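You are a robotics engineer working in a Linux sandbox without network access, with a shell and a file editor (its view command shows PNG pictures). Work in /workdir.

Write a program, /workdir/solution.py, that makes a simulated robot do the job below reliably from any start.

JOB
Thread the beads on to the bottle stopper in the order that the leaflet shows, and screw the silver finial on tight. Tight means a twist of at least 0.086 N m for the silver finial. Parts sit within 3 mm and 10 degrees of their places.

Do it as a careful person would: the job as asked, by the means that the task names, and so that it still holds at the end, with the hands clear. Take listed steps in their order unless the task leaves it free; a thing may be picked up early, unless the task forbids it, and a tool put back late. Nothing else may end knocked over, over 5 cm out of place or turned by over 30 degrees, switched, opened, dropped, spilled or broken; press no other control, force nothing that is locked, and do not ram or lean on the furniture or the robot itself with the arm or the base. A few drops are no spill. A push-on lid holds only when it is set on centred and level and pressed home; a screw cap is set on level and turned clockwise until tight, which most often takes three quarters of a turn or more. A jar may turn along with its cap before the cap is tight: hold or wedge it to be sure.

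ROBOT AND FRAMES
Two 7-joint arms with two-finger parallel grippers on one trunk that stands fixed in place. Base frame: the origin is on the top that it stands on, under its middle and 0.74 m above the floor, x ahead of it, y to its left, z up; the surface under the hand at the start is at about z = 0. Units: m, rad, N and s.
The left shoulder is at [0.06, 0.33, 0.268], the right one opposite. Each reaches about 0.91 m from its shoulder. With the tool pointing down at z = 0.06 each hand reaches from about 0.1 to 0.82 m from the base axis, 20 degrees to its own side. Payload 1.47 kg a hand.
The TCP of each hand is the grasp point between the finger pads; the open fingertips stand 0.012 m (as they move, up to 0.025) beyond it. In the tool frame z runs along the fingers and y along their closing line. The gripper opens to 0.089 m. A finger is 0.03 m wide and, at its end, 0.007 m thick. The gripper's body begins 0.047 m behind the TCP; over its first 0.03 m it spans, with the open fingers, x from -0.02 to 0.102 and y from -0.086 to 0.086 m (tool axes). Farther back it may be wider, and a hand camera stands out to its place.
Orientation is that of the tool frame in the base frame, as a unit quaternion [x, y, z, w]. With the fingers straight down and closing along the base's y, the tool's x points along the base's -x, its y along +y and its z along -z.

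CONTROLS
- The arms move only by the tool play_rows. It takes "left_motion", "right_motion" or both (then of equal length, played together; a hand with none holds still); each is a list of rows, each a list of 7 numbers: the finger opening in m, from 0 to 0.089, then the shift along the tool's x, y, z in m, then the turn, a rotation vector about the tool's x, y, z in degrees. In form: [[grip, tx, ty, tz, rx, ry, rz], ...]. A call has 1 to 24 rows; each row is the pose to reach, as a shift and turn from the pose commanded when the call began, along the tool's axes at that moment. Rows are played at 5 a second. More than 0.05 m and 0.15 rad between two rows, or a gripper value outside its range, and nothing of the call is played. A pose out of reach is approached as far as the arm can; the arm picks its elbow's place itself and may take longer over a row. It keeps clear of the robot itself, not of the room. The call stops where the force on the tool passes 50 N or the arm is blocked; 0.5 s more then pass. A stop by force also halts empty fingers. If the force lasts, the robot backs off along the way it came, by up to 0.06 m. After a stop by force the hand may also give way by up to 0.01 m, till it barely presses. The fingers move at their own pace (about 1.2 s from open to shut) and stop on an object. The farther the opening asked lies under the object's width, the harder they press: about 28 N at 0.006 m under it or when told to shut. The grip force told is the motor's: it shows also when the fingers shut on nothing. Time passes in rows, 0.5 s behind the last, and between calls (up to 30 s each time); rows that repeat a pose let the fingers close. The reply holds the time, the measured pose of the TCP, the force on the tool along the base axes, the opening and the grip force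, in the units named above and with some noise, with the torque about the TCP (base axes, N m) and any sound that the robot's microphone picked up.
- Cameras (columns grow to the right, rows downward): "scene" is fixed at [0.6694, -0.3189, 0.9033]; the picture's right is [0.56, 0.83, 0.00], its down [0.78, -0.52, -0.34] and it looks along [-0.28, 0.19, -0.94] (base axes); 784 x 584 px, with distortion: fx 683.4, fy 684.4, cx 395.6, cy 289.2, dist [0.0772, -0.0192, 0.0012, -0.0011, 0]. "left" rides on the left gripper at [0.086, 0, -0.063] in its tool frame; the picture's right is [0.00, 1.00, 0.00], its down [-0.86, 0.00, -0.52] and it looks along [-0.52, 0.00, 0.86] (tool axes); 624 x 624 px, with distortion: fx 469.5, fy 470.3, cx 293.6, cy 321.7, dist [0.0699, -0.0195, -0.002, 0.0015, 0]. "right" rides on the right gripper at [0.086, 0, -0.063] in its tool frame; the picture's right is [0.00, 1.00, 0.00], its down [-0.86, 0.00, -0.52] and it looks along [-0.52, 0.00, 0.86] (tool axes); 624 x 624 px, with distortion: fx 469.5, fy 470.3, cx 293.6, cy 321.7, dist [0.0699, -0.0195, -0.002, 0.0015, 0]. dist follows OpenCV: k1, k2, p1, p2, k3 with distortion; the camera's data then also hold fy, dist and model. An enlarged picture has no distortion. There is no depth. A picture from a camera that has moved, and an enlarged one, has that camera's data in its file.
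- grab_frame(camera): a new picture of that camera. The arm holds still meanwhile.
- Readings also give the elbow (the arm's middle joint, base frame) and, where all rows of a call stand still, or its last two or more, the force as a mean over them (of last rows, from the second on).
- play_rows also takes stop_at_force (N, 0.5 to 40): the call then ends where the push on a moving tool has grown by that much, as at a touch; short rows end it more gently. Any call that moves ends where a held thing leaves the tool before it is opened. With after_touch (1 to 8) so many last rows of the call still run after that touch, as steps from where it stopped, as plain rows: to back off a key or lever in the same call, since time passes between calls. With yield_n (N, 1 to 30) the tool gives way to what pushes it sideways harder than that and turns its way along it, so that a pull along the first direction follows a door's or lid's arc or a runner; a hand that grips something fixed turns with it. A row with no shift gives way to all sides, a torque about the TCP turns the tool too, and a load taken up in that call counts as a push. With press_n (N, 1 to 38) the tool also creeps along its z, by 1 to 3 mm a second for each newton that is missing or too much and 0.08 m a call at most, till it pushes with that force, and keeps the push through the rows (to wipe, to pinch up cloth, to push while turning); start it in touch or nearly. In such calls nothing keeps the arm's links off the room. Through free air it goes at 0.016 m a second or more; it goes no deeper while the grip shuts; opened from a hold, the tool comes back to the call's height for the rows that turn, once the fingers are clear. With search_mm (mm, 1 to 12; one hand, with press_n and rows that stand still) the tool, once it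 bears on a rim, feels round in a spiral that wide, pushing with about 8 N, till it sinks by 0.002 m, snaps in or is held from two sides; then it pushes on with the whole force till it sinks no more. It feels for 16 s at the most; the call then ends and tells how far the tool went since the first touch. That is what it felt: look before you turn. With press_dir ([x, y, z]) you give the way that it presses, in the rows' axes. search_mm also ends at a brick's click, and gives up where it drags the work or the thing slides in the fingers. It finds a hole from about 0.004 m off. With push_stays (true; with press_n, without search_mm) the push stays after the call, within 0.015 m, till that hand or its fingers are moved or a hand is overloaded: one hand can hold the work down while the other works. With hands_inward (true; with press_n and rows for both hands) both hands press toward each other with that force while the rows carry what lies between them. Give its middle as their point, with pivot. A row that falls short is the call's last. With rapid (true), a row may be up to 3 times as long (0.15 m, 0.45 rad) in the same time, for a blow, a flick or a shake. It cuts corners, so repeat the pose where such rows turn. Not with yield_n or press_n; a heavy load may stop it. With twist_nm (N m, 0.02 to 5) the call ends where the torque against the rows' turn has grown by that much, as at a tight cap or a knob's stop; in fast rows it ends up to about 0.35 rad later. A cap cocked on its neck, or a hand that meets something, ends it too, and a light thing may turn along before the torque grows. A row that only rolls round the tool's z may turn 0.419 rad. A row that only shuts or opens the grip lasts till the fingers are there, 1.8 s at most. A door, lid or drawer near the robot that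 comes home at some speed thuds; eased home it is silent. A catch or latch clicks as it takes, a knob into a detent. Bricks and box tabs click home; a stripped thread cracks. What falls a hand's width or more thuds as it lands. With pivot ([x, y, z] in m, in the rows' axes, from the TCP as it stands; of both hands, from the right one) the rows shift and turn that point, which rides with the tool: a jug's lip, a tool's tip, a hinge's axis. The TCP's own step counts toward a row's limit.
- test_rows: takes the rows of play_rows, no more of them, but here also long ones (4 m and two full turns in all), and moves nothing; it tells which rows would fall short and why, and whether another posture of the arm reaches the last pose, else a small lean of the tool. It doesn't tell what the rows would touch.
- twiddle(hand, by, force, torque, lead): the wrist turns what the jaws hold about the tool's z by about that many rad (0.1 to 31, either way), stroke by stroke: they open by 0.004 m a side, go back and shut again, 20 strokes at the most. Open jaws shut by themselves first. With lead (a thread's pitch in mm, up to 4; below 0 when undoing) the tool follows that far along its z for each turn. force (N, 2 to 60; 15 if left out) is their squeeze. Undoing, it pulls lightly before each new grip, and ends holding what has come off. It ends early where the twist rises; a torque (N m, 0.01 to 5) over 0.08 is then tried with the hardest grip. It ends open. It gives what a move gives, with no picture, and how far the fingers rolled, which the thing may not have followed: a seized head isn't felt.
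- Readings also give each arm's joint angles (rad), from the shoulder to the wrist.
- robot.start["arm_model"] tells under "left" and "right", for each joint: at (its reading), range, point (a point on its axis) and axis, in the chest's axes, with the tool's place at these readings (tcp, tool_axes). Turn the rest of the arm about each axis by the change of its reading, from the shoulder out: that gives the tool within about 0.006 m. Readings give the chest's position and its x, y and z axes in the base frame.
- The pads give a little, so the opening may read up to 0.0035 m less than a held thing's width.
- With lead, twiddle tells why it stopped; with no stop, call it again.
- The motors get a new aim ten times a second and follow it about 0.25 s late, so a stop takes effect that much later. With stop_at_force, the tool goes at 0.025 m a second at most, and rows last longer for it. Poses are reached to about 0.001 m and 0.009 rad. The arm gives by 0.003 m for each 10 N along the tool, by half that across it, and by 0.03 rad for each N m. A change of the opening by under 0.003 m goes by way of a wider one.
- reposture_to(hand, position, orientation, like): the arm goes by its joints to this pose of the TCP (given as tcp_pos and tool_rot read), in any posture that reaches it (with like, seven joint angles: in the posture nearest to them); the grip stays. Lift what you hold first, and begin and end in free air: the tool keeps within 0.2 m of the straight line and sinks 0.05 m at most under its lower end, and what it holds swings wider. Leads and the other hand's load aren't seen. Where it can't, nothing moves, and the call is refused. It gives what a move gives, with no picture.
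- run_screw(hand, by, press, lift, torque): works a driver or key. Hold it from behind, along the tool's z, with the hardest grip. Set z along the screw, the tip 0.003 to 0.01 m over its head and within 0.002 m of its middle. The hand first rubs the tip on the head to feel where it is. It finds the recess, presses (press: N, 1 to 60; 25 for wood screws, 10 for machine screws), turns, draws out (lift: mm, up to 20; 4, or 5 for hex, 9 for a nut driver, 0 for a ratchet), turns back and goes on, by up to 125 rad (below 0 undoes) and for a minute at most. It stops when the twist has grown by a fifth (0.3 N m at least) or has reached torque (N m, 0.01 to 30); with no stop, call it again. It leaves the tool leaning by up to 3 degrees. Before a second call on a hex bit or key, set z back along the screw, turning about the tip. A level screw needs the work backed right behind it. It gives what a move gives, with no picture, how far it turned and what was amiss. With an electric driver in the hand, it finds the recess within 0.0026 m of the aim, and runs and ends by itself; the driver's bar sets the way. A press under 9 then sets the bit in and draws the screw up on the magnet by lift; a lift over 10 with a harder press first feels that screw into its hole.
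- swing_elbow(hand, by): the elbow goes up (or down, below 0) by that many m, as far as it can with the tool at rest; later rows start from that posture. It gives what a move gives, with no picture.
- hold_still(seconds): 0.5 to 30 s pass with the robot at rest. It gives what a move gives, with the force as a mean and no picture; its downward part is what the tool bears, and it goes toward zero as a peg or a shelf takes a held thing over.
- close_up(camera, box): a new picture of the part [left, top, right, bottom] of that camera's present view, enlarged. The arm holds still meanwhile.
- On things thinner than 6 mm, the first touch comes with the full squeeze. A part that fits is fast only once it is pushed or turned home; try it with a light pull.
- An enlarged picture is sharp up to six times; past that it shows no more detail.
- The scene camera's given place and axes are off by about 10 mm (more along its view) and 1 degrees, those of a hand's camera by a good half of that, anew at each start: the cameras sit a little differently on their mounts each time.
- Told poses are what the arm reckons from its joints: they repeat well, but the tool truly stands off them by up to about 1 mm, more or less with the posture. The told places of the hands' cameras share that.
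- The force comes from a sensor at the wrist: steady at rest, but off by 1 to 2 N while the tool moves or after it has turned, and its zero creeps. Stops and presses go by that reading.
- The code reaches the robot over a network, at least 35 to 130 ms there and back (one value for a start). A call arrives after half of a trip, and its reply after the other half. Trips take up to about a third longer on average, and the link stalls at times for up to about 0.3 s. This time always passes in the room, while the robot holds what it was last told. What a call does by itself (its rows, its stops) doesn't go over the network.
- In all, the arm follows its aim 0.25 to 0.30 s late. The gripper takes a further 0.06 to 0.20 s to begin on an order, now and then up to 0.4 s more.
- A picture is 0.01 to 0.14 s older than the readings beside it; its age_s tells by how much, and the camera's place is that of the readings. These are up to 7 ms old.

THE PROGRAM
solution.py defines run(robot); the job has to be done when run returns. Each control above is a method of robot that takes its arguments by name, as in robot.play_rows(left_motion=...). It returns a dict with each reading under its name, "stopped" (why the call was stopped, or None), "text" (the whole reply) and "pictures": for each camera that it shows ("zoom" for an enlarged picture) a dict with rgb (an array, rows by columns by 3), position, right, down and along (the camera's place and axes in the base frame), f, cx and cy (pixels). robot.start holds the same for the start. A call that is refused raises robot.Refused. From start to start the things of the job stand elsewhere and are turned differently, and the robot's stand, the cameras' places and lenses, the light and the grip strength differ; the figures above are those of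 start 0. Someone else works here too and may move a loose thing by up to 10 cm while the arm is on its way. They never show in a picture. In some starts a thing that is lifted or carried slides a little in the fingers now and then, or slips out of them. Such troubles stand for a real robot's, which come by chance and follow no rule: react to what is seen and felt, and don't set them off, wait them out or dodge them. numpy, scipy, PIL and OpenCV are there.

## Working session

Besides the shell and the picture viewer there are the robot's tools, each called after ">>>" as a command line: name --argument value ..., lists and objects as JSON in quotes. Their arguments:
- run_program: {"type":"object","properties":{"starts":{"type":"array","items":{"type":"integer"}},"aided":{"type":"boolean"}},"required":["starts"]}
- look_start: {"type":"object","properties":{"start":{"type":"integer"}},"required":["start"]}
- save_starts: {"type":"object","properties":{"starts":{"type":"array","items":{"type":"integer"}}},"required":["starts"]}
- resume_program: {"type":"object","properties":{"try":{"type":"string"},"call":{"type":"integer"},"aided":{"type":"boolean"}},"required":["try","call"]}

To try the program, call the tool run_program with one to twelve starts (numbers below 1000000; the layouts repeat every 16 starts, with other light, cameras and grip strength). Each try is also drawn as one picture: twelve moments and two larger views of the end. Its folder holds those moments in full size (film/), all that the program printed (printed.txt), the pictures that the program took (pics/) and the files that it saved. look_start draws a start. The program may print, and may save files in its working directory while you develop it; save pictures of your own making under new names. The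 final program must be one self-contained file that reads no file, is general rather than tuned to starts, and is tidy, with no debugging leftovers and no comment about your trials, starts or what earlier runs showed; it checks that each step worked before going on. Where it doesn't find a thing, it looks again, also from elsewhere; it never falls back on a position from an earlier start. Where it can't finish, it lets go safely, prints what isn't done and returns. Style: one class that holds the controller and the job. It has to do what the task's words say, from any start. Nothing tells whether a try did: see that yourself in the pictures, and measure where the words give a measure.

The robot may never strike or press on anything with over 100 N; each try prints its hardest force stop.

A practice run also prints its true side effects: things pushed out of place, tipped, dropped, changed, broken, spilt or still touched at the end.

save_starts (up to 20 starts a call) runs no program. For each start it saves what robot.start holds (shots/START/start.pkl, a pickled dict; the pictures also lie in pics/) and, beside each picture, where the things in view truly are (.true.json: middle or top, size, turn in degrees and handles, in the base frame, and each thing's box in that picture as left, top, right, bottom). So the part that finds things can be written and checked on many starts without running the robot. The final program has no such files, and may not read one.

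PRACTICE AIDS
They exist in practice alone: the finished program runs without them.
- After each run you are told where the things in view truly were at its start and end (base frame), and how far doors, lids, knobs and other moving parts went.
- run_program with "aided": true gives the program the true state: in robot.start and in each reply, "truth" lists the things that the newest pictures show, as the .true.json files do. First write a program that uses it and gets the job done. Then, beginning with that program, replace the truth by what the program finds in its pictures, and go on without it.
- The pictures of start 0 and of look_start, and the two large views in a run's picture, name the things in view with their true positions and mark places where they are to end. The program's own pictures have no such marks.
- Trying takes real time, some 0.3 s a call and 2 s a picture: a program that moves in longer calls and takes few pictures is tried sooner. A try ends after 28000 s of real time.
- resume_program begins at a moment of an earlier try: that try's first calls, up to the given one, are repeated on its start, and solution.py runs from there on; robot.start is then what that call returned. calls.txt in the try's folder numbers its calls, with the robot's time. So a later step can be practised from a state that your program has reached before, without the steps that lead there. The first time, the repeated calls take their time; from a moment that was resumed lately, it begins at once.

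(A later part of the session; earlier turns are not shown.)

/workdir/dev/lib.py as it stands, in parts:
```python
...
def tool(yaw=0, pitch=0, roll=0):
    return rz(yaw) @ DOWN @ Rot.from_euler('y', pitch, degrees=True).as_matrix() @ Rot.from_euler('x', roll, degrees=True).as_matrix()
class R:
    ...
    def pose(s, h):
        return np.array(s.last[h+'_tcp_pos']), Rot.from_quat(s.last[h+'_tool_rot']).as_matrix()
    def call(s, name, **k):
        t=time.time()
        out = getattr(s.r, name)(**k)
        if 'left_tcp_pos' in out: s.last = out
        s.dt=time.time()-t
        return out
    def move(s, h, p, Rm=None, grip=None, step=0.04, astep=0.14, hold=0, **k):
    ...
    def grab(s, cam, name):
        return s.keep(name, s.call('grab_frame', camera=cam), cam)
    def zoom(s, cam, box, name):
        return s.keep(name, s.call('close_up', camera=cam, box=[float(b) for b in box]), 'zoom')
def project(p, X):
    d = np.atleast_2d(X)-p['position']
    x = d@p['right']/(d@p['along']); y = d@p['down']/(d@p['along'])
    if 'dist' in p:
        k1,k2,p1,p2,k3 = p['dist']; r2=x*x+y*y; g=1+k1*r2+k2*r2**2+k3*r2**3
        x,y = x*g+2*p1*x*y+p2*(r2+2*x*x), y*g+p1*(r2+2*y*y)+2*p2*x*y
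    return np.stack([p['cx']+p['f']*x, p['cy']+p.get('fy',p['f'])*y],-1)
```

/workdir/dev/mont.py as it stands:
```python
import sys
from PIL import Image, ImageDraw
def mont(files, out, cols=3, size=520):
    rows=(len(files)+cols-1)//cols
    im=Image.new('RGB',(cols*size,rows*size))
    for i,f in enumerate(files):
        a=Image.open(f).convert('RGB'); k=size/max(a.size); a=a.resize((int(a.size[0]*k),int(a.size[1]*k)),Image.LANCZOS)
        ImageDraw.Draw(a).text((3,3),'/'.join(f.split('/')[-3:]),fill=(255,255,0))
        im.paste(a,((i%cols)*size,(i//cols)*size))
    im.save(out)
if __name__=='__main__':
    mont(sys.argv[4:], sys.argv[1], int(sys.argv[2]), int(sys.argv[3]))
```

>>> run_program --starts '[7,4]' --aided true

```text
start 7: the program ran to its end; ended at 38 s after 30 calls; force stops 0; side effects: none; picture: runs/005_start7/film.png
truly, at the start (base frame, m): gold spacer bead middle [0.502, -0.213, 0.013], turned -88.0 degrees; teal faceted bead middle [0.574, 0.176, 0.011], turned 55.0 degrees; white pearl bead middle [0.56, -0.162, 0.011], turned -11.0 degrees; pink drum bead middle [0.393, -0.286, 0.008], turned 163.0 degrees; gold spacer bead middle [0.409, -0.193, 0.013], turned -2.0 degrees; silver finial middle [0.58, 0.092, 0.012], turned 108.0 degrees; bottle stopper middle [0.395, -0.01, 0.085], turned 90.0 degrees; stopper leaflet middle [0.185, 0.043, 0.133], turned 95.0 degrees; red pearl bead middle [0.475, 0.135, 0.019], turned 90.0 degrees; bead board middle [0.425, -0.01, 0.029], turned 90.0 degrees; purple faceted bead middle [0.475, -0.155, 0.019], turned 90.0 degrees
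truly, at the end (base frame, m): gold spacer bead middle [0.502, -0.213, 0.013], turned -88.0 degrees; teal faceted bead middle [0.574, 0.176, 0.011], turned 55.0 degrees; white pearl bead middle [0.56, -0.162, 0.011], turned -11.0 degrees; pink drum bead middle [0.393, -0.286, 0.008], turned 163.0 degrees; gold spacer bead middle [0.409, -0.193, 0.013], turned -2.0 degrees; silver finial middle [0.58, 0.092, 0.012], turned 108.0 degrees; red pearl bead middle [0.475, 0.135, 0.019], turned 90.0 degrees; bottle stopper middle [0.395, -0.01, 0.085], turned 90.0 degrees; bead board middle [0.425, -0.01, 0.029], turned 90.0 degrees; purple faceted bead middle [0.475, -0.155, 0.019], turned 90.0 degrees; stopper leaflet middle [0.185, 0.043, 0.133], turned 95.0 degrees
35, 0.019]), 'bead board': array([ 0.425, -0.01 ,  0.029]), 'purple faceted bead': array([ 0.475, -0.155,  0.019])}
clock: 10.0
left_tcp_pos: [0.4492, 0.1998, 0.2998]
left_tool_rot: [1.0, -0.001, -0.001, 0.002]
left_wrist_force: [0.1, 0.1, -0.6]
left_moment: [-0.01, 0.0, -0.01]
left_finger_gap: 0.0887
left_gripper_force: 0.1
left_joint angles: [0.159, -0.236, 0.143, 2.079, 0.038, 1.297, 0.288]
left_elbow: [0.0409, 0.325, 0.5652]
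right_tcp_pos: [0.3001, -0.4197, 0.3499]
right_tool_rot: [0.0, 1.0, 0.001, -0.001]
right_wrist_force: [0.0, 0.0, 0.0]
right_moment: [0.01, 0.01, 0.0]
right_finger_gap: 0.0887
right_gripper_force: 0.1
right_joint angles: [-0.97, -0.831, 0.363, 2.306, 0.265, 1.632, 2.438]
right_elbow: [-0.0279, -0.1681, 0.5021]
left joints allow a turn about the tool's z of: [3.491, -2.793]
chest position: [-0.0, 0.0001, 0.2679]
chest axes: [[1.0, 0.0, 0.0], [0.0, 1.0, 0.0], [0.0, 0.0, 1.0]]
clock: 13.5
left_tcp_pos: [0.4493, 0.0006, 0.2996]
left_tool_rot: [0.976, -0.001, -0.217, 0.001]
left_wrist_force: [0.4, -0.4, -0.6]
left_moment: [0.06, 0.07, -0.03]
left_finger_gap: 0.0887
left_gripper_force: 0.1
left_joint angles: [0.319, 0.468, 0.374, 1.236, 0.11, 1.808, 0.691]
left_elbow: [0.221, 0.2561, 0.5069]
right_tcp_pos: [0.3001, -0.4197, 0.3499]
right_tool_rot: [0.0, 1.0, 0.001, -0.001]
right_wrist_force: [-0.2, -0.3, 0.1]
right_moment: [0.05, -0.02, 0.0]
right_finger_gap: 0.0887
right_gripper_force: 0.1
right_joint angles: [-0.97, -0.831, 0.363, 2.307, 0.265, 1.632, 2.438]
right_elbow: [-0.0279, -0.1681, 0.5021]
left joints allow a turn about the tool's z of: [4.363, -2.443]
chest position: [-0.0, 0.0001, 0.2679]
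chest axes: [[1.0, 0.0, 0.0], [0.0, 1.0, 0.0], [0.0, 0.0, 1.0]]
clock: 35.8
left_tcp_pos: [0.5741, 0.1763, 0.0999]
left_tool_rot: [1.0, 0.001, -0.004, 0.0]
left_wrist_force: [0.1, -0.5, -0.4]
left_moment: [0.06, -0.01, 0.0]
left_finger_gap: 0.0887
left_gripper_force: 0.1
left_joint angles: [0.12, 0.384, 0.185, 1.932, -0.091, 0.84, 0.353]
left_elbow: [0.2149, 0.3021, 0.52]
right_tcp_pos: [0.3001, -0.4197, 0.3499]
right_tool_rot: [0.0, 1.0, 0.001, 0.0]
right_wrist_force: [-0.1, -0.3, 0.4]
right_moment: [0.04, -0.01, 0.01]
right_finger_gap: 0.0887
right_gripper_force: 0.0
right_joint angles: [-0.97, -0.831, 0.363, 2.307, 0.265, 1.632, 2.438]
right_elbow: [-0.0279, -0.1681, 0.5021]
left joints allow a turn about the tool's z of: [4.014, -3.316]
chest position: [-0.0, 0.0001, 0.2679]
chest axes: [[1.0, 0.0, 0.0], [0.0, 1.0, 0.0], [0.0, 0.0, 1.0]]

start 4: the program ran to its end; ended at 37 s after 35 calls; force stops 0; side effects: none; picture: runs/005_start4/film.png
truly, at the start (base frame, m): gold spacer bead middle [0.342, -0.225, 0.013], turned -119.0 degrees; teal faceted bead middle [0.568, -0.219, 0.011], turned -42.0 degrees; white pearl bead middle [0.499, -0.021, 0.019], turned -51.0 degrees; pink drum bead middle [0.318, 0.001, 0.013], turned -62.0 degrees; gold spacer bead middle [0.566, -0.031, 0.005], turned -95.0 degrees; silver finial middle [0.271, 0.048, 0.013], turned -54.0 degrees; bottle stopper middle [0.395, -0.06, 0.085], turned 90.0 degrees; red pearl bead middle [0.475, 0.085, 0.019], turned 90.0 degrees; stopper leaflet middle [0.164, -0.03, 0.133], turned 91.0 degrees; bead board middle [0.425, -0.06, 0.029], turned 90.0 degrees; purple faceted bead middle [0.475, -0.205, 0.019], turned 90.0 degrees
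truly, at the end (base frame, m): gold spacer bead middle [0.342, -0.225, 0.013], turned -119.0 degrees; teal faceted bead middle [0.568, -0.219, 0.011], turned -42.0 degrees; white pearl bead middle [0.499, -0.021, 0.019], turned -51.0 degrees; pink drum bead middle [0.318, 0.001, 0.013], turned -62.0 degrees; gold spacer bead middle [0.566, -0.031, 0.005], turned -95.0 degrees; silver finial middle [0.271, 0.048, 0.013], turned -54.0 degrees; bottle stopper middle [0.395, -0.06, 0.085], turned 90.0 degrees; stopper leaflet middle [0.164, -0.03, 0.133], turned 91.0 degrees; bead board middle [0.425, -0.06, 0.029], turned 90.0 degrees; red pearl bead middle [0.475, 0.085, 0.019], turned 90.0 degrees; purple faceted bead middle [0.475, -0.205, 0.019], turned 90.0 degrees
3 ,  0.133]), 'bead board': array([ 0.425, -0.06 ,  0.029]), 'purple faceted bead': array([ 0.475, -0.205,  0.019])}
clock: 11.8
left_tcp_pos: [0.4495, 0.2009, 0.3004]
left_tool_rot: [1.0, 0.0, -0.001, 0.0]
left_wrist_force: [-1.0, -1.3, -0.5]
left_moment: [0.19, -0.14, -0.12]
left_finger_gap: 0.0888
left_gripper_force: 0.0
left_joint angles: [0.262, -0.23, 0.051, 2.073, 0.014, 1.3, 0.307]
left_elbow: [0.0439, 0.3311, 0.565]
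right_tcp_pos: [0.3001, -0.4197, 0.3506]
right_tool_rot: [0.0, 1.0, 0.0, 0.0]
right_wrist_force: [0.0, 0.0, 0.2]
right_moment: [-0.02, 0.01, -0.01]
right_finger_gap: 0.0888
right_gripper_force: 0.0
right_joint angles: [0.855, -1.087, -0.599, 2.264, -0.545, 1.84, -2.752]
right_elbow: [-0.0751, -0.5299, 0.4429]
left joints allow a turn about the tool's z of: [3.491, -2.793]
chest position: [-0.0001, 0.0002, 0.268]
chest axes: [[1.0, 0.0, 0.0], [0.0, 1.0, 0.0], [0.0, 0.0, 1.0]]
clock: 15.4
left_tcp_pos: [0.4505, 0.0005, 0.3006]
left_tool_rot: [0.977, 0.001, -0.215, 0.002]
left_wrist_force: [-0.9, -1.5, 0.1]
left_moment: [0.16, -0.17, -0.2]
left_finger_gap: 0.0888
left_gripper_force: 0.0
left_joint angles: [0.387, 0.454, 0.274, 1.237, 0.148, 1.808, 0.668]
left_elbow: [0.216, 0.2511, 0.5091]
right_tcp_pos: [0.3001, -0.4197, 0.3506]
right_tool_rot: [0.0, 1.0, 0.0, 0.0]
right_wrist_force: [0.1, -0.1, 0.1]
right_moment: [0.0, 0.03, 0.01]
right_finger_gap: 0.0888
right_gripper_force: 0.1
right_joint angles: [0.855, -1.087, -0.599, 2.265, -0.545, 1.84, -2.752]
right_elbow: [-0.0751, -0.5299, 0.4429]
left joints allow a turn about the tool's z of: [4.363, -2.443]
chest position: [-0.0001, 0.0002, 0.268]
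chest axes: [[1.0, 0.0, 0.0], [0.0, 1.0, 0.0], [0.0, 0.0, 1.0]]
clock: 35.5
left_tcp_pos: [0.3181, 0.0013, 0.2002]
left_tool_rot: [1.0, -0.001, 0.0, -0.002]
left_wrist_force: [-1.1, -1.5, -0.3]
left_moment: [0.24, -0.17, -0.11]
left_finger_gap: 0.0888
left_gripper_force: 0.1
left_joint angles: [0.476, -0.15, 0.415, 2.274, 0.07, 1.009, 0.848]
left_elbow: [0.0541, 0.3091, 0.5651]
right_tcp_pos: [0.3002, -0.4197, 0.3506]
right_tool_rot: [0.0, 1.0, 0.0, 0.0]
right_wrist_force: [0.1, 0.0, 0.0]
right_moment: [-0.01, 0.02, 0.01]
right_finger_gap: 0.0888
right_gripper_force: 0.0
right_joint angles: [0.855, -1.087, -0.599, 2.264, -0.545, 1.84, -2.752]
right_elbow: [-0.0751, -0.5299, 0.4429]
left joints allow a turn about the tool's z of: [3.84, -2.269]
chest position: [-0.0001, 0.0002, 0.268]
chest axes: [[1.0, 0.0, 0.0], [0.0, 1.0, 0.0], [0.0, 0.0, 1.0]]
```

View /workdir/pics/a.png

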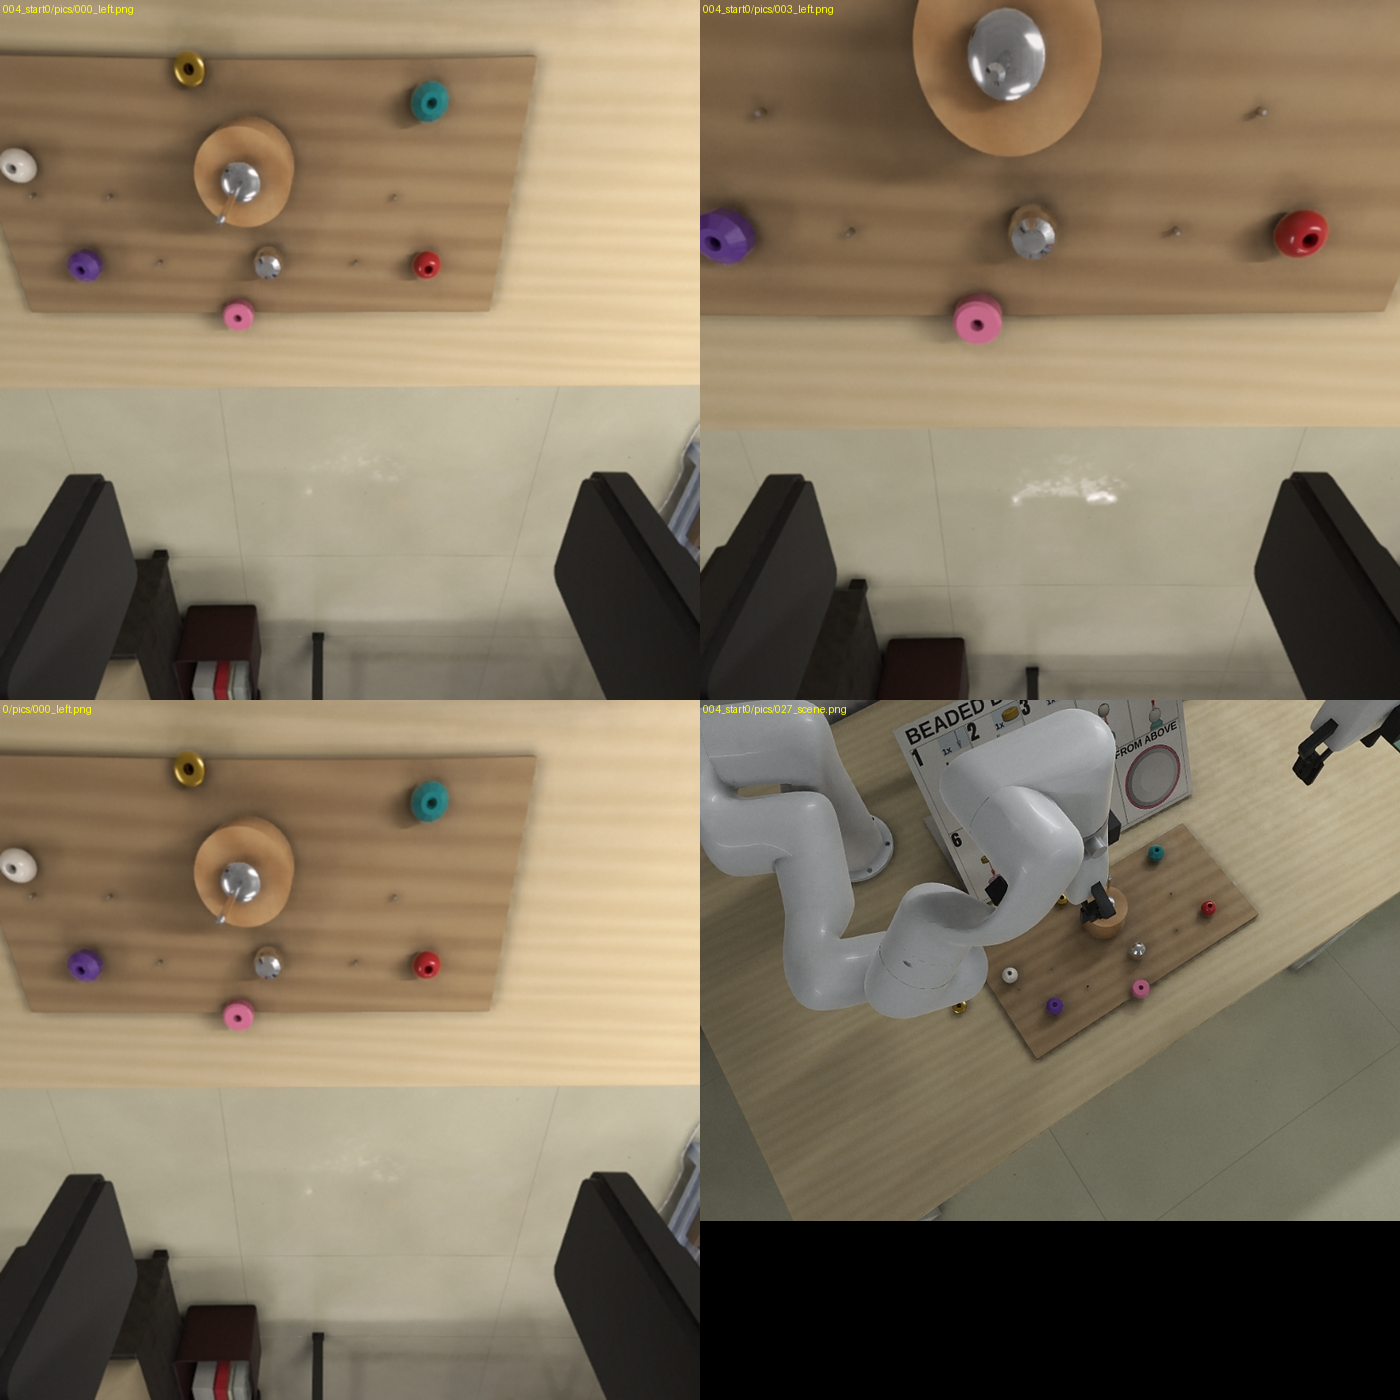

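```bash
cd /workdir; ls runs/005_start7/pics/*.png runs/005_start4/pics/*.png; python3 dev/mont.py pics/a.png 4 390 runs/005_start7/pics/*zoom.png runs/005_start4/pics/*zoom.png; python3 dev/mont.py pics/b.png 3 520 $(ls runs/005_start7/pics/*left.png | sed -n 2,4p) $(ls runs/005_start4/pics/*left.png| sed -n 2,4p)
```

```text
runs/005_start4/pics/000_left.png
runs/005_start4/pics/000_right.png
runs/005_start4/pics/000_scene.png
runs/005_start4/pics/003_scene.png
runs/005_start4/pics/008_left.png
runs/005_start4/pics/010_left.png
runs/005_start4/pics/015_left.png
runs/005_start4/pics/016_zoom.png
runs/005_start4/pics/021_left.png
runs/005_start4/pics/022_zoom.png
runs/005_start4/pics/027_left.png
runs/005_start4/pics/028_zoom.png
runs/005_start4/pics/032_left.png
runs/005_start4/pics/033_zoom.png
runs/005_start4/pics/038_left.png
runs/005_start4/pics/039_zoom.png
runs/005_start7/pics/000_left.png
runs/005_start7/pics/000_right.png
runs/005_start7/pics/000_scene.png
runs/005_start7/pics/003_scene.png
runs/005_start7/pics/008_left.png
runs/005_start7/pics/010_left.png
runs/005_start7/pics/015_left.png
runs/005_start7/pics/016_zoom.png
runs/005_start7/pics/021_left.png
runs/005_start7/pics/022_zoom.png
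runs/005_start7/pics/027_left.png
runs/005_start7/pics/028_zoom.png
runs/005_start7/pics/033_left.png
runs/005_start7/pics/034_zoom.png
```

View /workdir/pics/a.png

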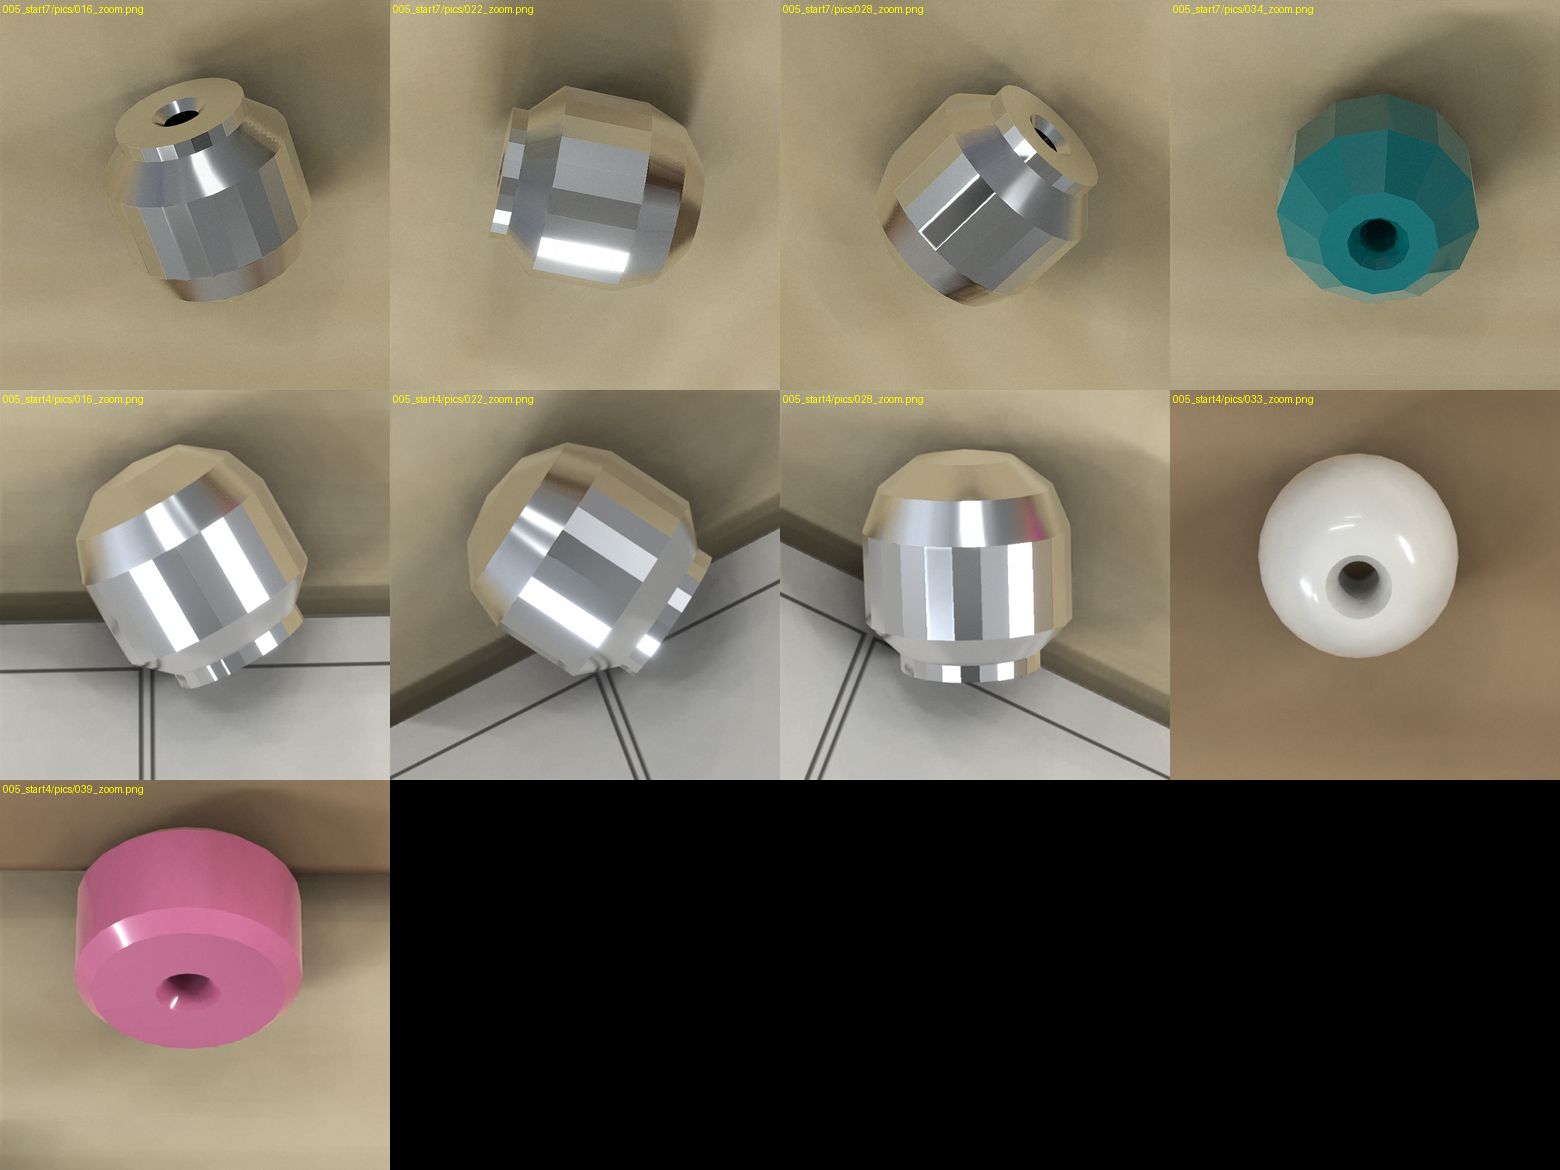

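View /workdir/pics/b.png

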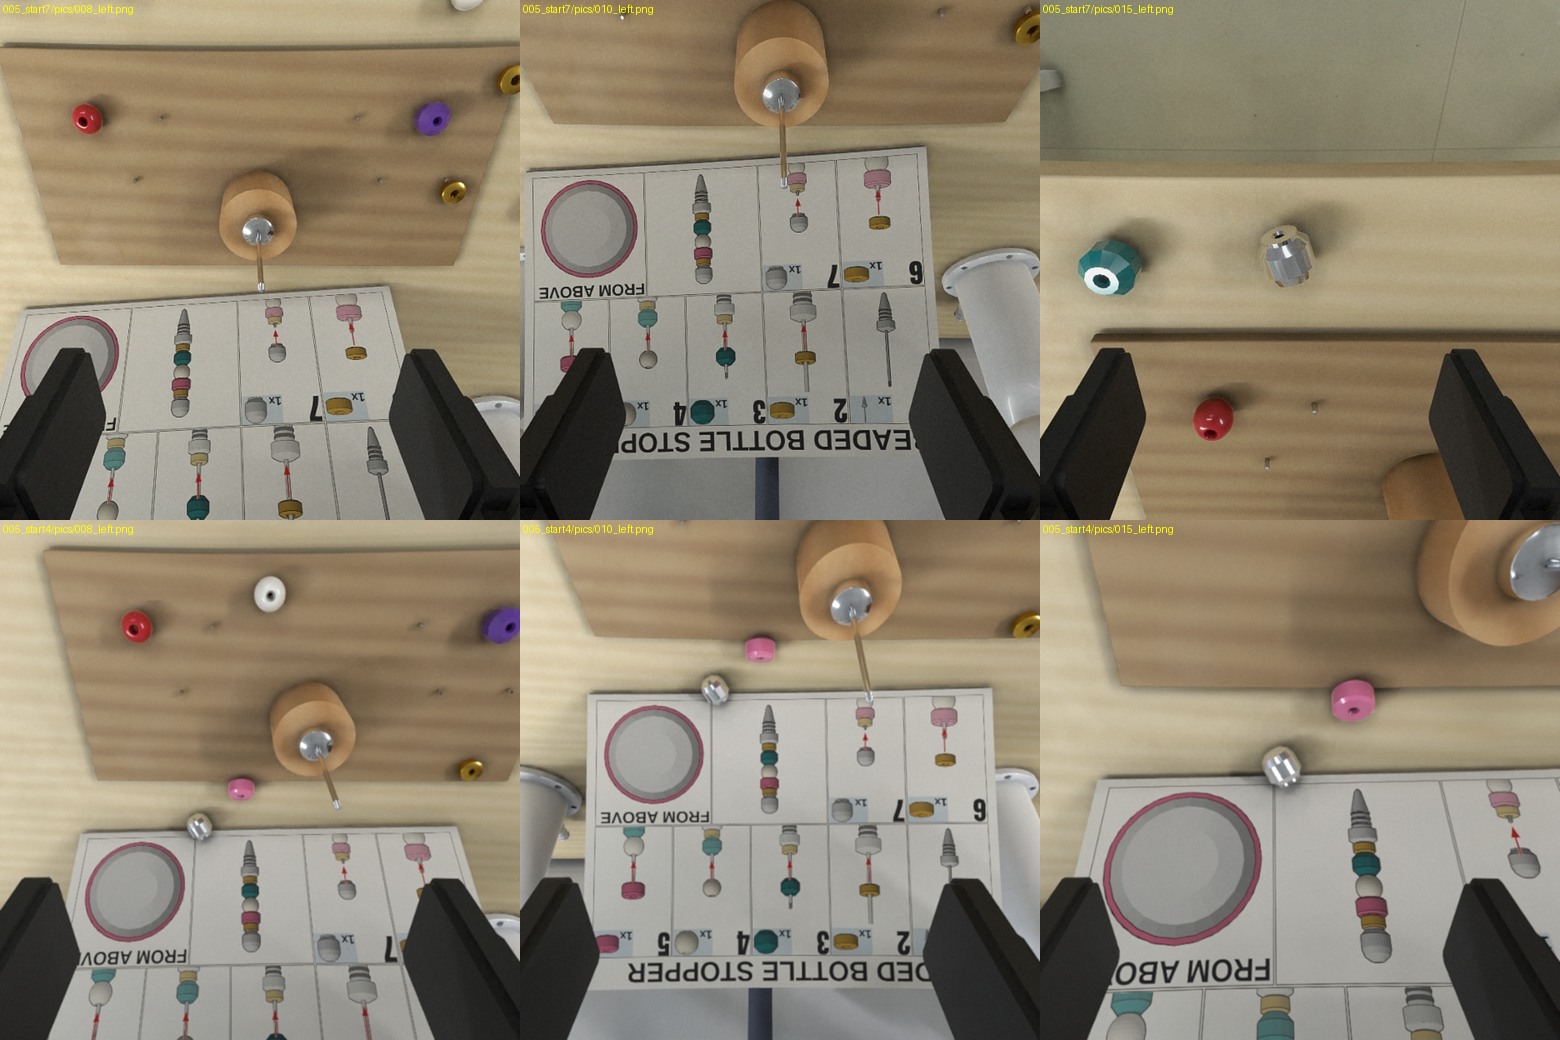

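```bash
cd /workdir; cat >> dev/lib.py <<'EOF'
def tip(gap): return 0.012+np.sqrt(0.055**2-(gap/2-0.0089)**2)-0.042
class Kin:
    def __init__(s, start, h):
        m = start['arm_model'][h]; s.at=np.array(m['at']); s.pt=np.array(m['point']); s.ax=np.array(m['axis'])
        s.ax/=np.linalg.norm(s.ax,axis=1)[:,None]
        s.tcp=np.array(m['tcp']); s.R=np.array(m['tool_axes']).T; s.rng=np.array(m['range'])
        s.cp=np.array(start['chest position'])
    def fk(s,q):
        Rm=np.eye(3); t=s.cp.copy(); P=[];A=[]
        for i in range(7):
            P.append(Rm@s.pt[i]+t); A.append(Rm@s.ax[i])
            Ri=Rot.from_rotvec(s.ax[i]*(q[i]-s.at[i])).as_matrix()
            t=t+Rm@(s.pt[i]-Ri@s.pt[i]); Rm=Rm@Ri
        return Rm@s.tcp+t, Rm@s.R, np.array(P), np.array(A)
    def ik(s,p,Rm,q,it=60):
        q=np.array(q,float)
        for _ in range(it):
            pp,RR,P,A=s.fk(q)
            e=np.r_[p-pp,0.3*Rot.from_matrix(Rm@RR.T).as_rotvec()]
            if np.linalg.norm(e)<1e-4: break
            J=np.vstack([np.cross(A,pp-P).T,0.3*A.T])
            dq=J.T@np.linalg.solve(J@J.T+1e-4*np.eye(6),e)
            q=np.clip(q+dq*min(1,0.3/np.abs(dq).max()),s.rng[:,0],s.rng[:,1])
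        return q,np.linalg.norm(e)
def brief(out,h):
    return 't=%.1f p=%s F=%s M=%s gap=%.4f gf=%.1f st=%s'%(out['clock'],out[h+'_tcp_pos'],out[h+'_wrist_force'],out[h+'_moment'],out[h+'_finger_gap'],out[h+'_gripper_force'],out['stopped'])+''.join('\n   | '+l for l in out['text'].split('\n') if not l.startswith(('left_','right_','chest','clock','left joints','right joints')))
EOF
cat > dev/e3.py <<'EOF'
def run(robot):
    r = R(robot)
    def truth(name, near=None):
        out=r.call('grab_frame',camera='scene')
        L=[t for t in out['truth'] if t['name'].startswith(name)]
        if near is not None: L.sort(key=lambda t:np.linalg.norm(np.array(t['centre'])-near))
        return L
    def fine(h,p,Rm,**k):
        for i in range(3):
            out=r.move(h,p,Rm,**k)
            e=r.pose(h)[0]-p
            print('   err',e*1000, np.degrees(Rot.from_matrix(Rm.T@r.pose(h)[1]).as_rotvec()))
            if np.linalg.norm(e)<0.0003: break
        return out
    PARK={'left':[0.35,0.45,0.33],'right':[0.35,-0.45,0.33]}
    for h,sg in (('right',-1),('left',1)):
        r.move(h,PARK[h],tool(0))
        out=r.call('reposture_to',hand=h,position=PARK[h],orientation=list(Rot.from_matrix(tool(180)).as_quat()),like=[-0.3,-0.4,0,1.9,0,1.3,0])
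        print(out['text'])
    T={}
    for t in r.call('grab_frame',camera='scene')['truth']: T.setdefault(t['name'].split()[0],[]).append(t)
    rod=np.array(T['bottle'][0]['centre']); rod[2]=0.158
    z=0.07
    for i,name in enumerate(['gold','teal','white','pink','gold','silver']):
        t=T[name].pop(0); c=np.array(t['centre']); foot,top=t['foot_top_z']; dia=t['size'][0]
        h='left' if c[1]>-0.05 else 'right'; o='left' if h=='right' else 'right'
        if np.linalg.norm(r.pose(o)[0]-PARK[o])>0.02: r.move(o,PARK[o],tool(180))
        print('=====',name,h,c)
        Rm=tool(180)
        r.move(h,[c[0],c[1],0.22],Rm,grip=0.045)
        ztip=max(foot+0.0015,c[2]-0.006)
        fine(h,np.array([c[0],c[1],ztip+0.025+0.025]),Rm)
        r.grab(h,'pre%d'%i)
        out=r.move(h,[c[0],c[1],ztip+0.025],Rm,stop_at_force=5); print(brief(out,h))
        out=r.move(h,r.pose(h)[0],Rm,grip=dia-0.006,hold=2); print(brief(out,h))
        off=c-r.pose(h)[0]
        out=r.move(h,[c[0],c[1],0.23],Rm); print(brief(out,h))
        hh=(top-foot)/2
        p=rod+[0,0,hh+0.006]-off*[1,0,1]
        r.move(h,[p[0],p[1],0.23],Rm)
        out=fine(h,p,Rm); print(brief(out,h))
        pic=r.grab(h,'held%d'%i)
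        uv=project(pic,rod+[0,0,hh])[0]
        r.zoom(h,[uv[0]-90,uv[1]-90,uv[0]+90,uv[1]+90],'zheld%d'%i)
        depth=0.02 if name!='silver' else 0.015
        out=r.move(h,p-[0,0,depth],Rm,stop_at_force=4,step=0.002); print(brief(out,h))
        r.zoom(h,[uv[0]-90,uv[1]-90,uv[0]+90,uv[1]+90],'zon%d'%i)
        if name!='silver':
            if not out['stopped']:
                zt=max(z+hh+0.004-off[2],0.158-0.038)
                pp=r.pose(h)[0]
                if zt<pp[2]:
                    out=r.move(h,[pp[0],pp[1],zt],Rm,stop_at_force=4,step=0.005); print(brief(out,h))
            out=r.move(h,r.pose(h)[0],Rm,grip=0.04,hold=2); print(brief(out,h))
            z+=2*hh
        else:
            for k in range(3):
                out=r.call('twiddle',hand=h,by=12.0,force=15,torque=0.12,lead=0.7); print(brief(out,h))
                print([t for t in r.call('grab_frame',camera=h)['truth'] if t['name'][:3] in('sil','bot')])
                if 'twist' in out['text'] or out['stopped']: break
            r.grip[h]=0.04
        pp=r.pose(h)[0]
        r.move(h,[pp[0],pp[1],0.23],None)
        print([t for t in r.call('grab_frame',camera=h)['truth'] if np.linalg.norm(np.array(t['centre'][:2])-rod[:2])<0.02])
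EOF
cat dev/lib.py dev/e3.py > solution.py
```

```text
(no output)
```

>>> run_program --starts '[3]' --aided true

```text
start 3: the program crashed; ended at 13 s after 5 calls; force stops 0; side effects: none; picture: runs/006_start3/film.png
truly, at the start (base frame, m): gold spacer bead middle [0.505, 0.041, 0.013], turned 174.0 degrees; teal faceted bead middle [0.479, -0.02, 0.019], turned 12.0 degrees; white pearl bead middle [0.346, -0.136, 0.019], turned -156.0 degrees; pink drum bead middle [0.424, -0.14, 0.016], turned 53.0 degrees; gold spacer bead middle [0.556, 0.094, 0.005], turned 40.0 degrees; silver finial middle [0.469, 0.255, 0.013], turned -84.0 degrees; purple faceted bead middle [0.475, -0.155, 0.019], turned 90.0 degrees; bottle stopper middle [0.395, -0.01, 0.085], turned 90.0 degrees; stopper leaflet middle [0.171, 0.045, 0.133], turned 88.0 degrees; red pearl bead middle [0.475, 0.135, 0.019], turned 90.0 degrees; bead board middle [0.425, -0.01, 0.029], turned 90.0 degrees
truly, at the end (base frame, m): gold spacer bead middle [0.505, 0.041, 0.013], turned 174.0 degrees; teal faceted bead middle [0.479, -0.02, 0.019], turned 12.0 degrees; white pearl bead middle [0.346, -0.136, 0.019], turned -156.0 degrees; pink drum bead middle [0.424, -0.14, 0.016], turned 53.0 degrees; gold spacer bead middle [0.556, 0.094, 0.005], turned 40.0 degrees; silver finial middle [0.469, 0.255, 0.013], turned -84.0 degrees; purple faceted bead middle [0.475, -0.155, 0.019], turned 90.0 degrees
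clock: 7.3
left_tcp_pos: [0.3502, 0.1754, 0.3321]
left_tool_rot: [0.0, 1.0, 0.0, 0.0]
left_wrist_force: [-0.2, 0.1, 0.1]
left_moment: [-0.02, -0.02, 0.0]
left_finger_gap: 0.0888
left_gripper_force: 0.1
left_joint angles: [1.031, -0.567, -0.401, 2.213, -0.213, 1.461, -2.429]
left_elbow: [0.0182, 0.441, 0.5409]
right_tcp_pos: [0.3495, -0.4494, 0.3302]
right_tool_rot: [1.0, 0.001, 0.0, 0.002]
right_wrist_force: [-0.8, 2.2, -1.1]
right_moment: [-0.34, -0.12, -0.01]
right_finger_gap: 0.0888
right_gripper_force: 0.1
right_joint angles: [-0.147, -0.578, -0.178, 2.264, -0.101, 1.447, -0.284]
right_elbow: [-0.0569, -0.3221, 0.5417]
chest position: [0.0001, 0.0001, 0.2682]
chest axes: [[1.0, 0.0, 0.0], [0.0, 1.0, 0.0], [0.0, 0.0, 1.0]]
clock: 13.2
left_tcp_pos: [0.3492, 0.4502, 0.33]
left_tool_rot: [1.0, 0.0, 0.0, 0.0]
left_wrist_force: [-0.2, -0.3, 0.1]
left_moment: [0.0, 0.04, 0.12]
left_finger_gap: 0.0888
left_gripper_force: 0.0
left_joint angles: [0.014, -0.597, -0.297, 2.258, -0.166, 1.461, -0.215]
left_elbow: [-0.0628, 0.3471, 0.5389]
right_tcp_pos: [0.3495, -0.4495, 0.33]
right_tool_rot: [1.0, 0.001, 0.0, 0.002]
right_wrist_force: [-0.8, 1.9, -0.8]
right_moment: [-0.29, -0.13, 0.0]
right_finger_gap: 0.0888
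right_gripper_force: 0.0
right_joint angles: [-0.147, -0.578, -0.178, 2.264, -0.101, 1.447, -0.284]
right_elbow: [-0.0569, -0.3221, 0.5417]
chest position: [0.0001, 0.0001, 0.2682]
chest axes: [[1.0, 0.0, 0.0], [0.0, 1.0, 0.0], [0.0, 0.0, 1.0]]
Traceback (most recent call last):
  File "solution.py", line 97, in run
    rod=np.array(T['bottle'][0]['centre']); rod[2]=0.158
                 ~^^^^^^^^^^
KeyError: 'bottle'
```

```bash
cd /workdir; ls runs/006_start3/pics runs/006_start3/film; python3 dev/mont.py pics/a.png 2 700 runs/006_start3/pics/*_scene.png
```

```text
runs/006_start3/film:
00_0s.png
01_0s.png
02_7s.png
03_7s.png
04_7s.png
05_13s.png
06_13s.png
07_13s.png
08_13s.png
09_13s.png
10_13s.png
11_13s.png

runs/006_start3/pics:
000_left.json
000_left.png
000_right.json
000_right.png
000_scene.json
000_scene.png
007_scene.json
007_scene.png
```

View /workdir/runs/006_start3/film.png

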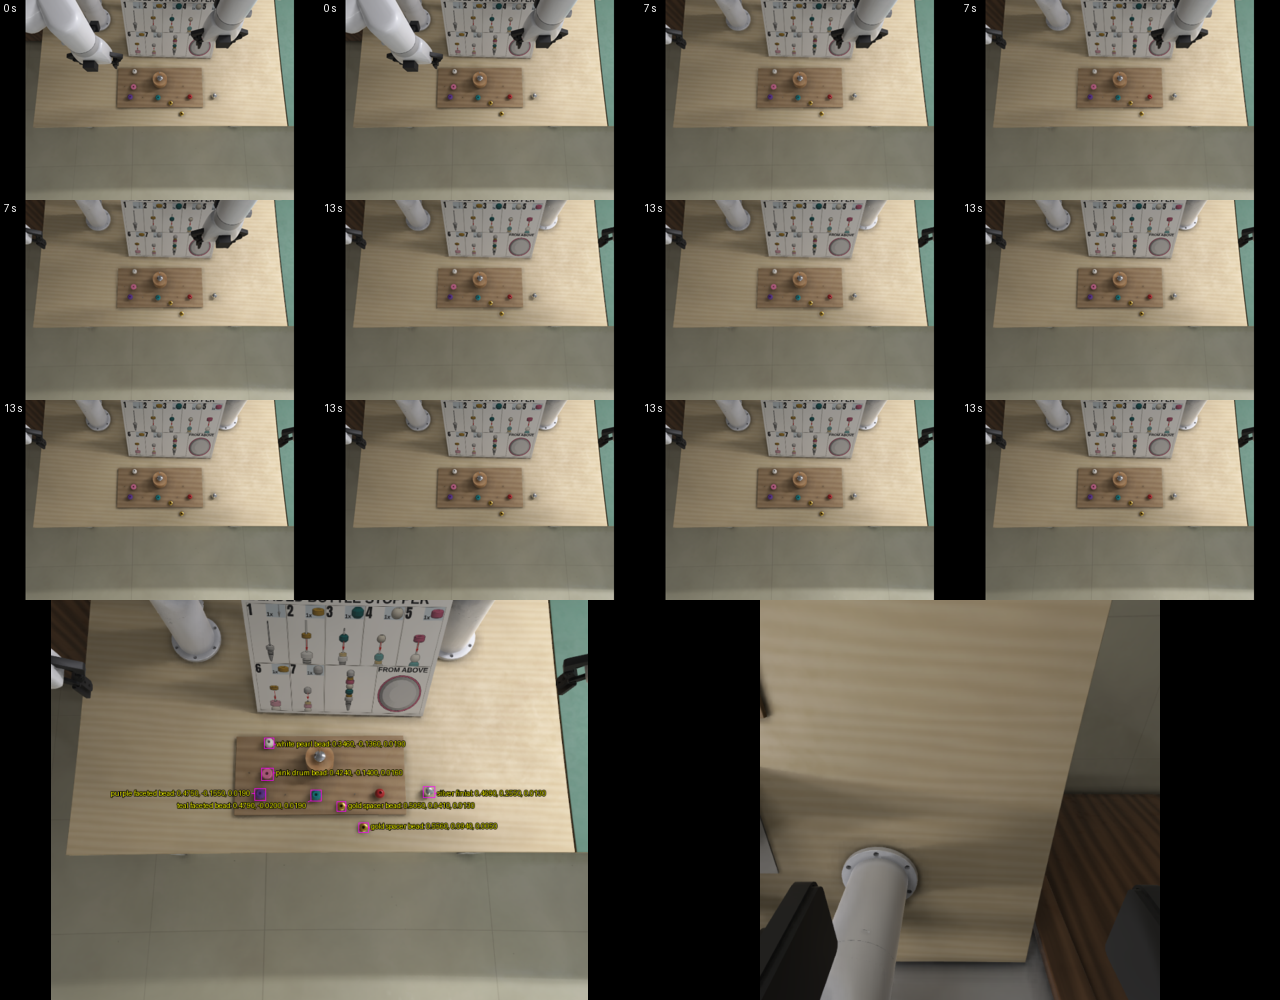

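```bash
cd /workdir; python3 - <<'EOF'
s=open('dev/e3.py').read()
s=s.replace("""    rod=np.array(T['bottle'][0]['centre']); rod[2]=0.158""","""    rod=np.array([t for t in robot.start['truth'] if t['name'].startswith('bottle')][0]['centre']); rod[2]=0.158""")
s=s.replace("        print(out['text'])\n","")
open('dev/e3.py','w').write(s)
EOF
cat dev/lib.py dev/e3.py > solution.py
```

```text
(no output)
```

>>> run_program --starts '[3]' --aided true

```text
start 3: the program ran to its end; ended at 177 s after 125 calls; force stops 0; side effects: none; picture: runs/007_start3/film.png
truly, at the start (base frame, m): gold spacer bead middle [0.505, 0.041, 0.013], turned 174.0 degrees; teal faceted bead middle [0.479, -0.02, 0.019], turned 12.0 degrees; white pearl bead middle [0.346, -0.136, 0.019], turned -156.0 degrees; pink drum bead middle [0.424, -0.14, 0.016], turned 53.0 degrees; gold spacer bead middle [0.556, 0.094, 0.005], turned 40.0 degrees; silver finial middle [0.469, 0.255, 0.013], turned -84.0 degrees; purple faceted bead middle [0.475, -0.155, 0.019], turned 90.0 degrees; bottle stopper middle [0.395, -0.01, 0.085], turned 90.0 degrees; stopper leaflet middle [0.171, 0.045, 0.133], turned 88.0 degrees; red pearl bead middle [0.475, 0.135, 0.019], turned 90.0 degrees; bead board middle [0.425, -0.01, 0.029], turned 90.0 degrees
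truly, at the end (base frame, m): gold spacer bead middle [0.394, -0.012, 0.077], turned 170.0 degrees; teal faceted bead middle [0.394, -0.013, 0.093], turned 10.0 degrees; white pearl bead middle [0.394, -0.013, 0.115], turned -157.0 degrees; pink drum bead middle [0.394, -0.013, 0.133], turned 59.0 degrees; gold spacer bead middle [0.394, -0.013, 0.145], turned 48.0 degrees; silver finial middle [0.411, 0.037, 0.02], turned 147.0 degrees; bottle stopper middle [0.394, -0.013, 0.085], turned 90.0 degrees; bead board middle [0.423, -0.013, 0.029], turned 90.0 degrees; red pearl bead middle [0.474, 0.132, 0.019], turned 90.0 degrees; stopper leaflet middle [0.171, 0.045, 0.133], turned 88.0 degrees; purple faceted bead middle [0.472, -0.158, 0.019], turned 90.0 degrees
 M=[-0.03, 0.04, 0.01] gap=0.0451 gf=0.1 st=None
t=145.1 p=[0.469, 0.2547, 0.0311] F=[0.4, 0.3, -0.2] M=[-0.04, 0.06, 0.0] gap=0.0248 gf=14.4 st=None
t=146.8 p=[0.4686, 0.2549, 0.2303] F=[-0.1, 0.2, -0.7] M=[-0.02, -0.02, 0.0] gap=0.0248 gf=13.7 st=None
   err [ 0.2  0.3 -0.5] [ 0.      0.2292 -0.1146]
   err [0.3 0.1 0. ] [ 0.      0.2292 -0.2292]
   err [-0.7  0.1 -0.1] [-0.     -0.3438  0.3438]
t=151.8 p=[0.3943, -0.0099, 0.1955] F=[0.1, 0.2, -0.6] M=[-0.03, 0.02, 0.0] gap=0.0248 gf=13.9 st=None
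STOPPED stopped in row 6 (left hand): the force on the tool changed by as much as was asked; the commanded pose now lies on the row's line, as far along as the tool got
t=153.8 p=[0.3957, -0.0104, 0.1892] F=[0.1, 0.1, 0.0] M=[0.01, 0.05, 0.0] gap=0.0248 gf=13.9 st=stopped in row 6 (left hand): the force on the tool changed by as much as was asked; the commanded pose now lies on the row's line, as far along as the tool got
   | stopped in row 6 (left hand): the force on the tool changed by as much as was asked; the commanded pose now lies on the row's line, as far along as the tool got
t=175.4 p=[0.396, -0.0101, 0.1863] F=[0.1, -0.6, 0.2] M=[0.08, 0.01, 0.0] gap=0.0000 gf=19.5 st=the grip shut on nothing
   | heard: thud
   | fingers rolled: 3.491
   | strokes: 2
   | stopped: the grip shut on nothing
[{'name': 'silver finial', 'centre': [0.411, 0.037, 0.02], 'size': [0.025, 0.025, 0.026], 'yaw': 147.0, 'tilt': 97, 'foot_top_z': [0.002, 0.038]}, {'name': 'bottle stopper', 'centre': [0.394, -0.013, 0.085], 'size': [0.027, 0.027, 0.146], 'yaw': 90.0, 'tilt': 0, 'foot_top_z': [0.012, 0.158]}]
[{'name': 'gold spacer bead', 'centre': [0.394, -0.012, 0.077], 'size': [0.021, 0.021, 0.01], 'yaw': 170.0, 'tilt': 0, 'foot_top_z': [0.072, 0.082]}, {'name': 'teal faceted bead', 'centre': [0.394, -0.013, 0.093], 'size': [0.026, 0.026, 0.022], 'yaw': 10.0, 'tilt': 0, 'foot_top_z': [0.082, 0.104]}, {'name': 'white pearl bead', 'centre': [0.394, -0.013, 0.115], 'size': [0.023, 0.023, 0.021], 'yaw': -157.0, 'tilt': 0, 'foot_top_z': [0.104, 0.125]}, {'name': 'pink drum bead', 'centre': [0.394, -0.013, 0.133], 'size': [0.027, 0.027, 0.015], 'yaw': 59.0, 'tilt': 0, 'foot_top_z': [0.125, 0.14]}, {'name': 'gold spacer bead', 'centre': [0.394, -0.013, 0.145], 'size': [0.021, 0.021, 0.01], 'yaw':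 48.0, 'tilt': 0, 'foot_top_z': [0.14, 0.15]}, {'name': 'bottle stopper', 'centre': [0.394, -0.013, 0.085], 'size': [0.027, 0.027, 0.146], 'yaw': 90.0, 'tilt': 0, 'foot_top_z': [0.012, 0.158]}]
```

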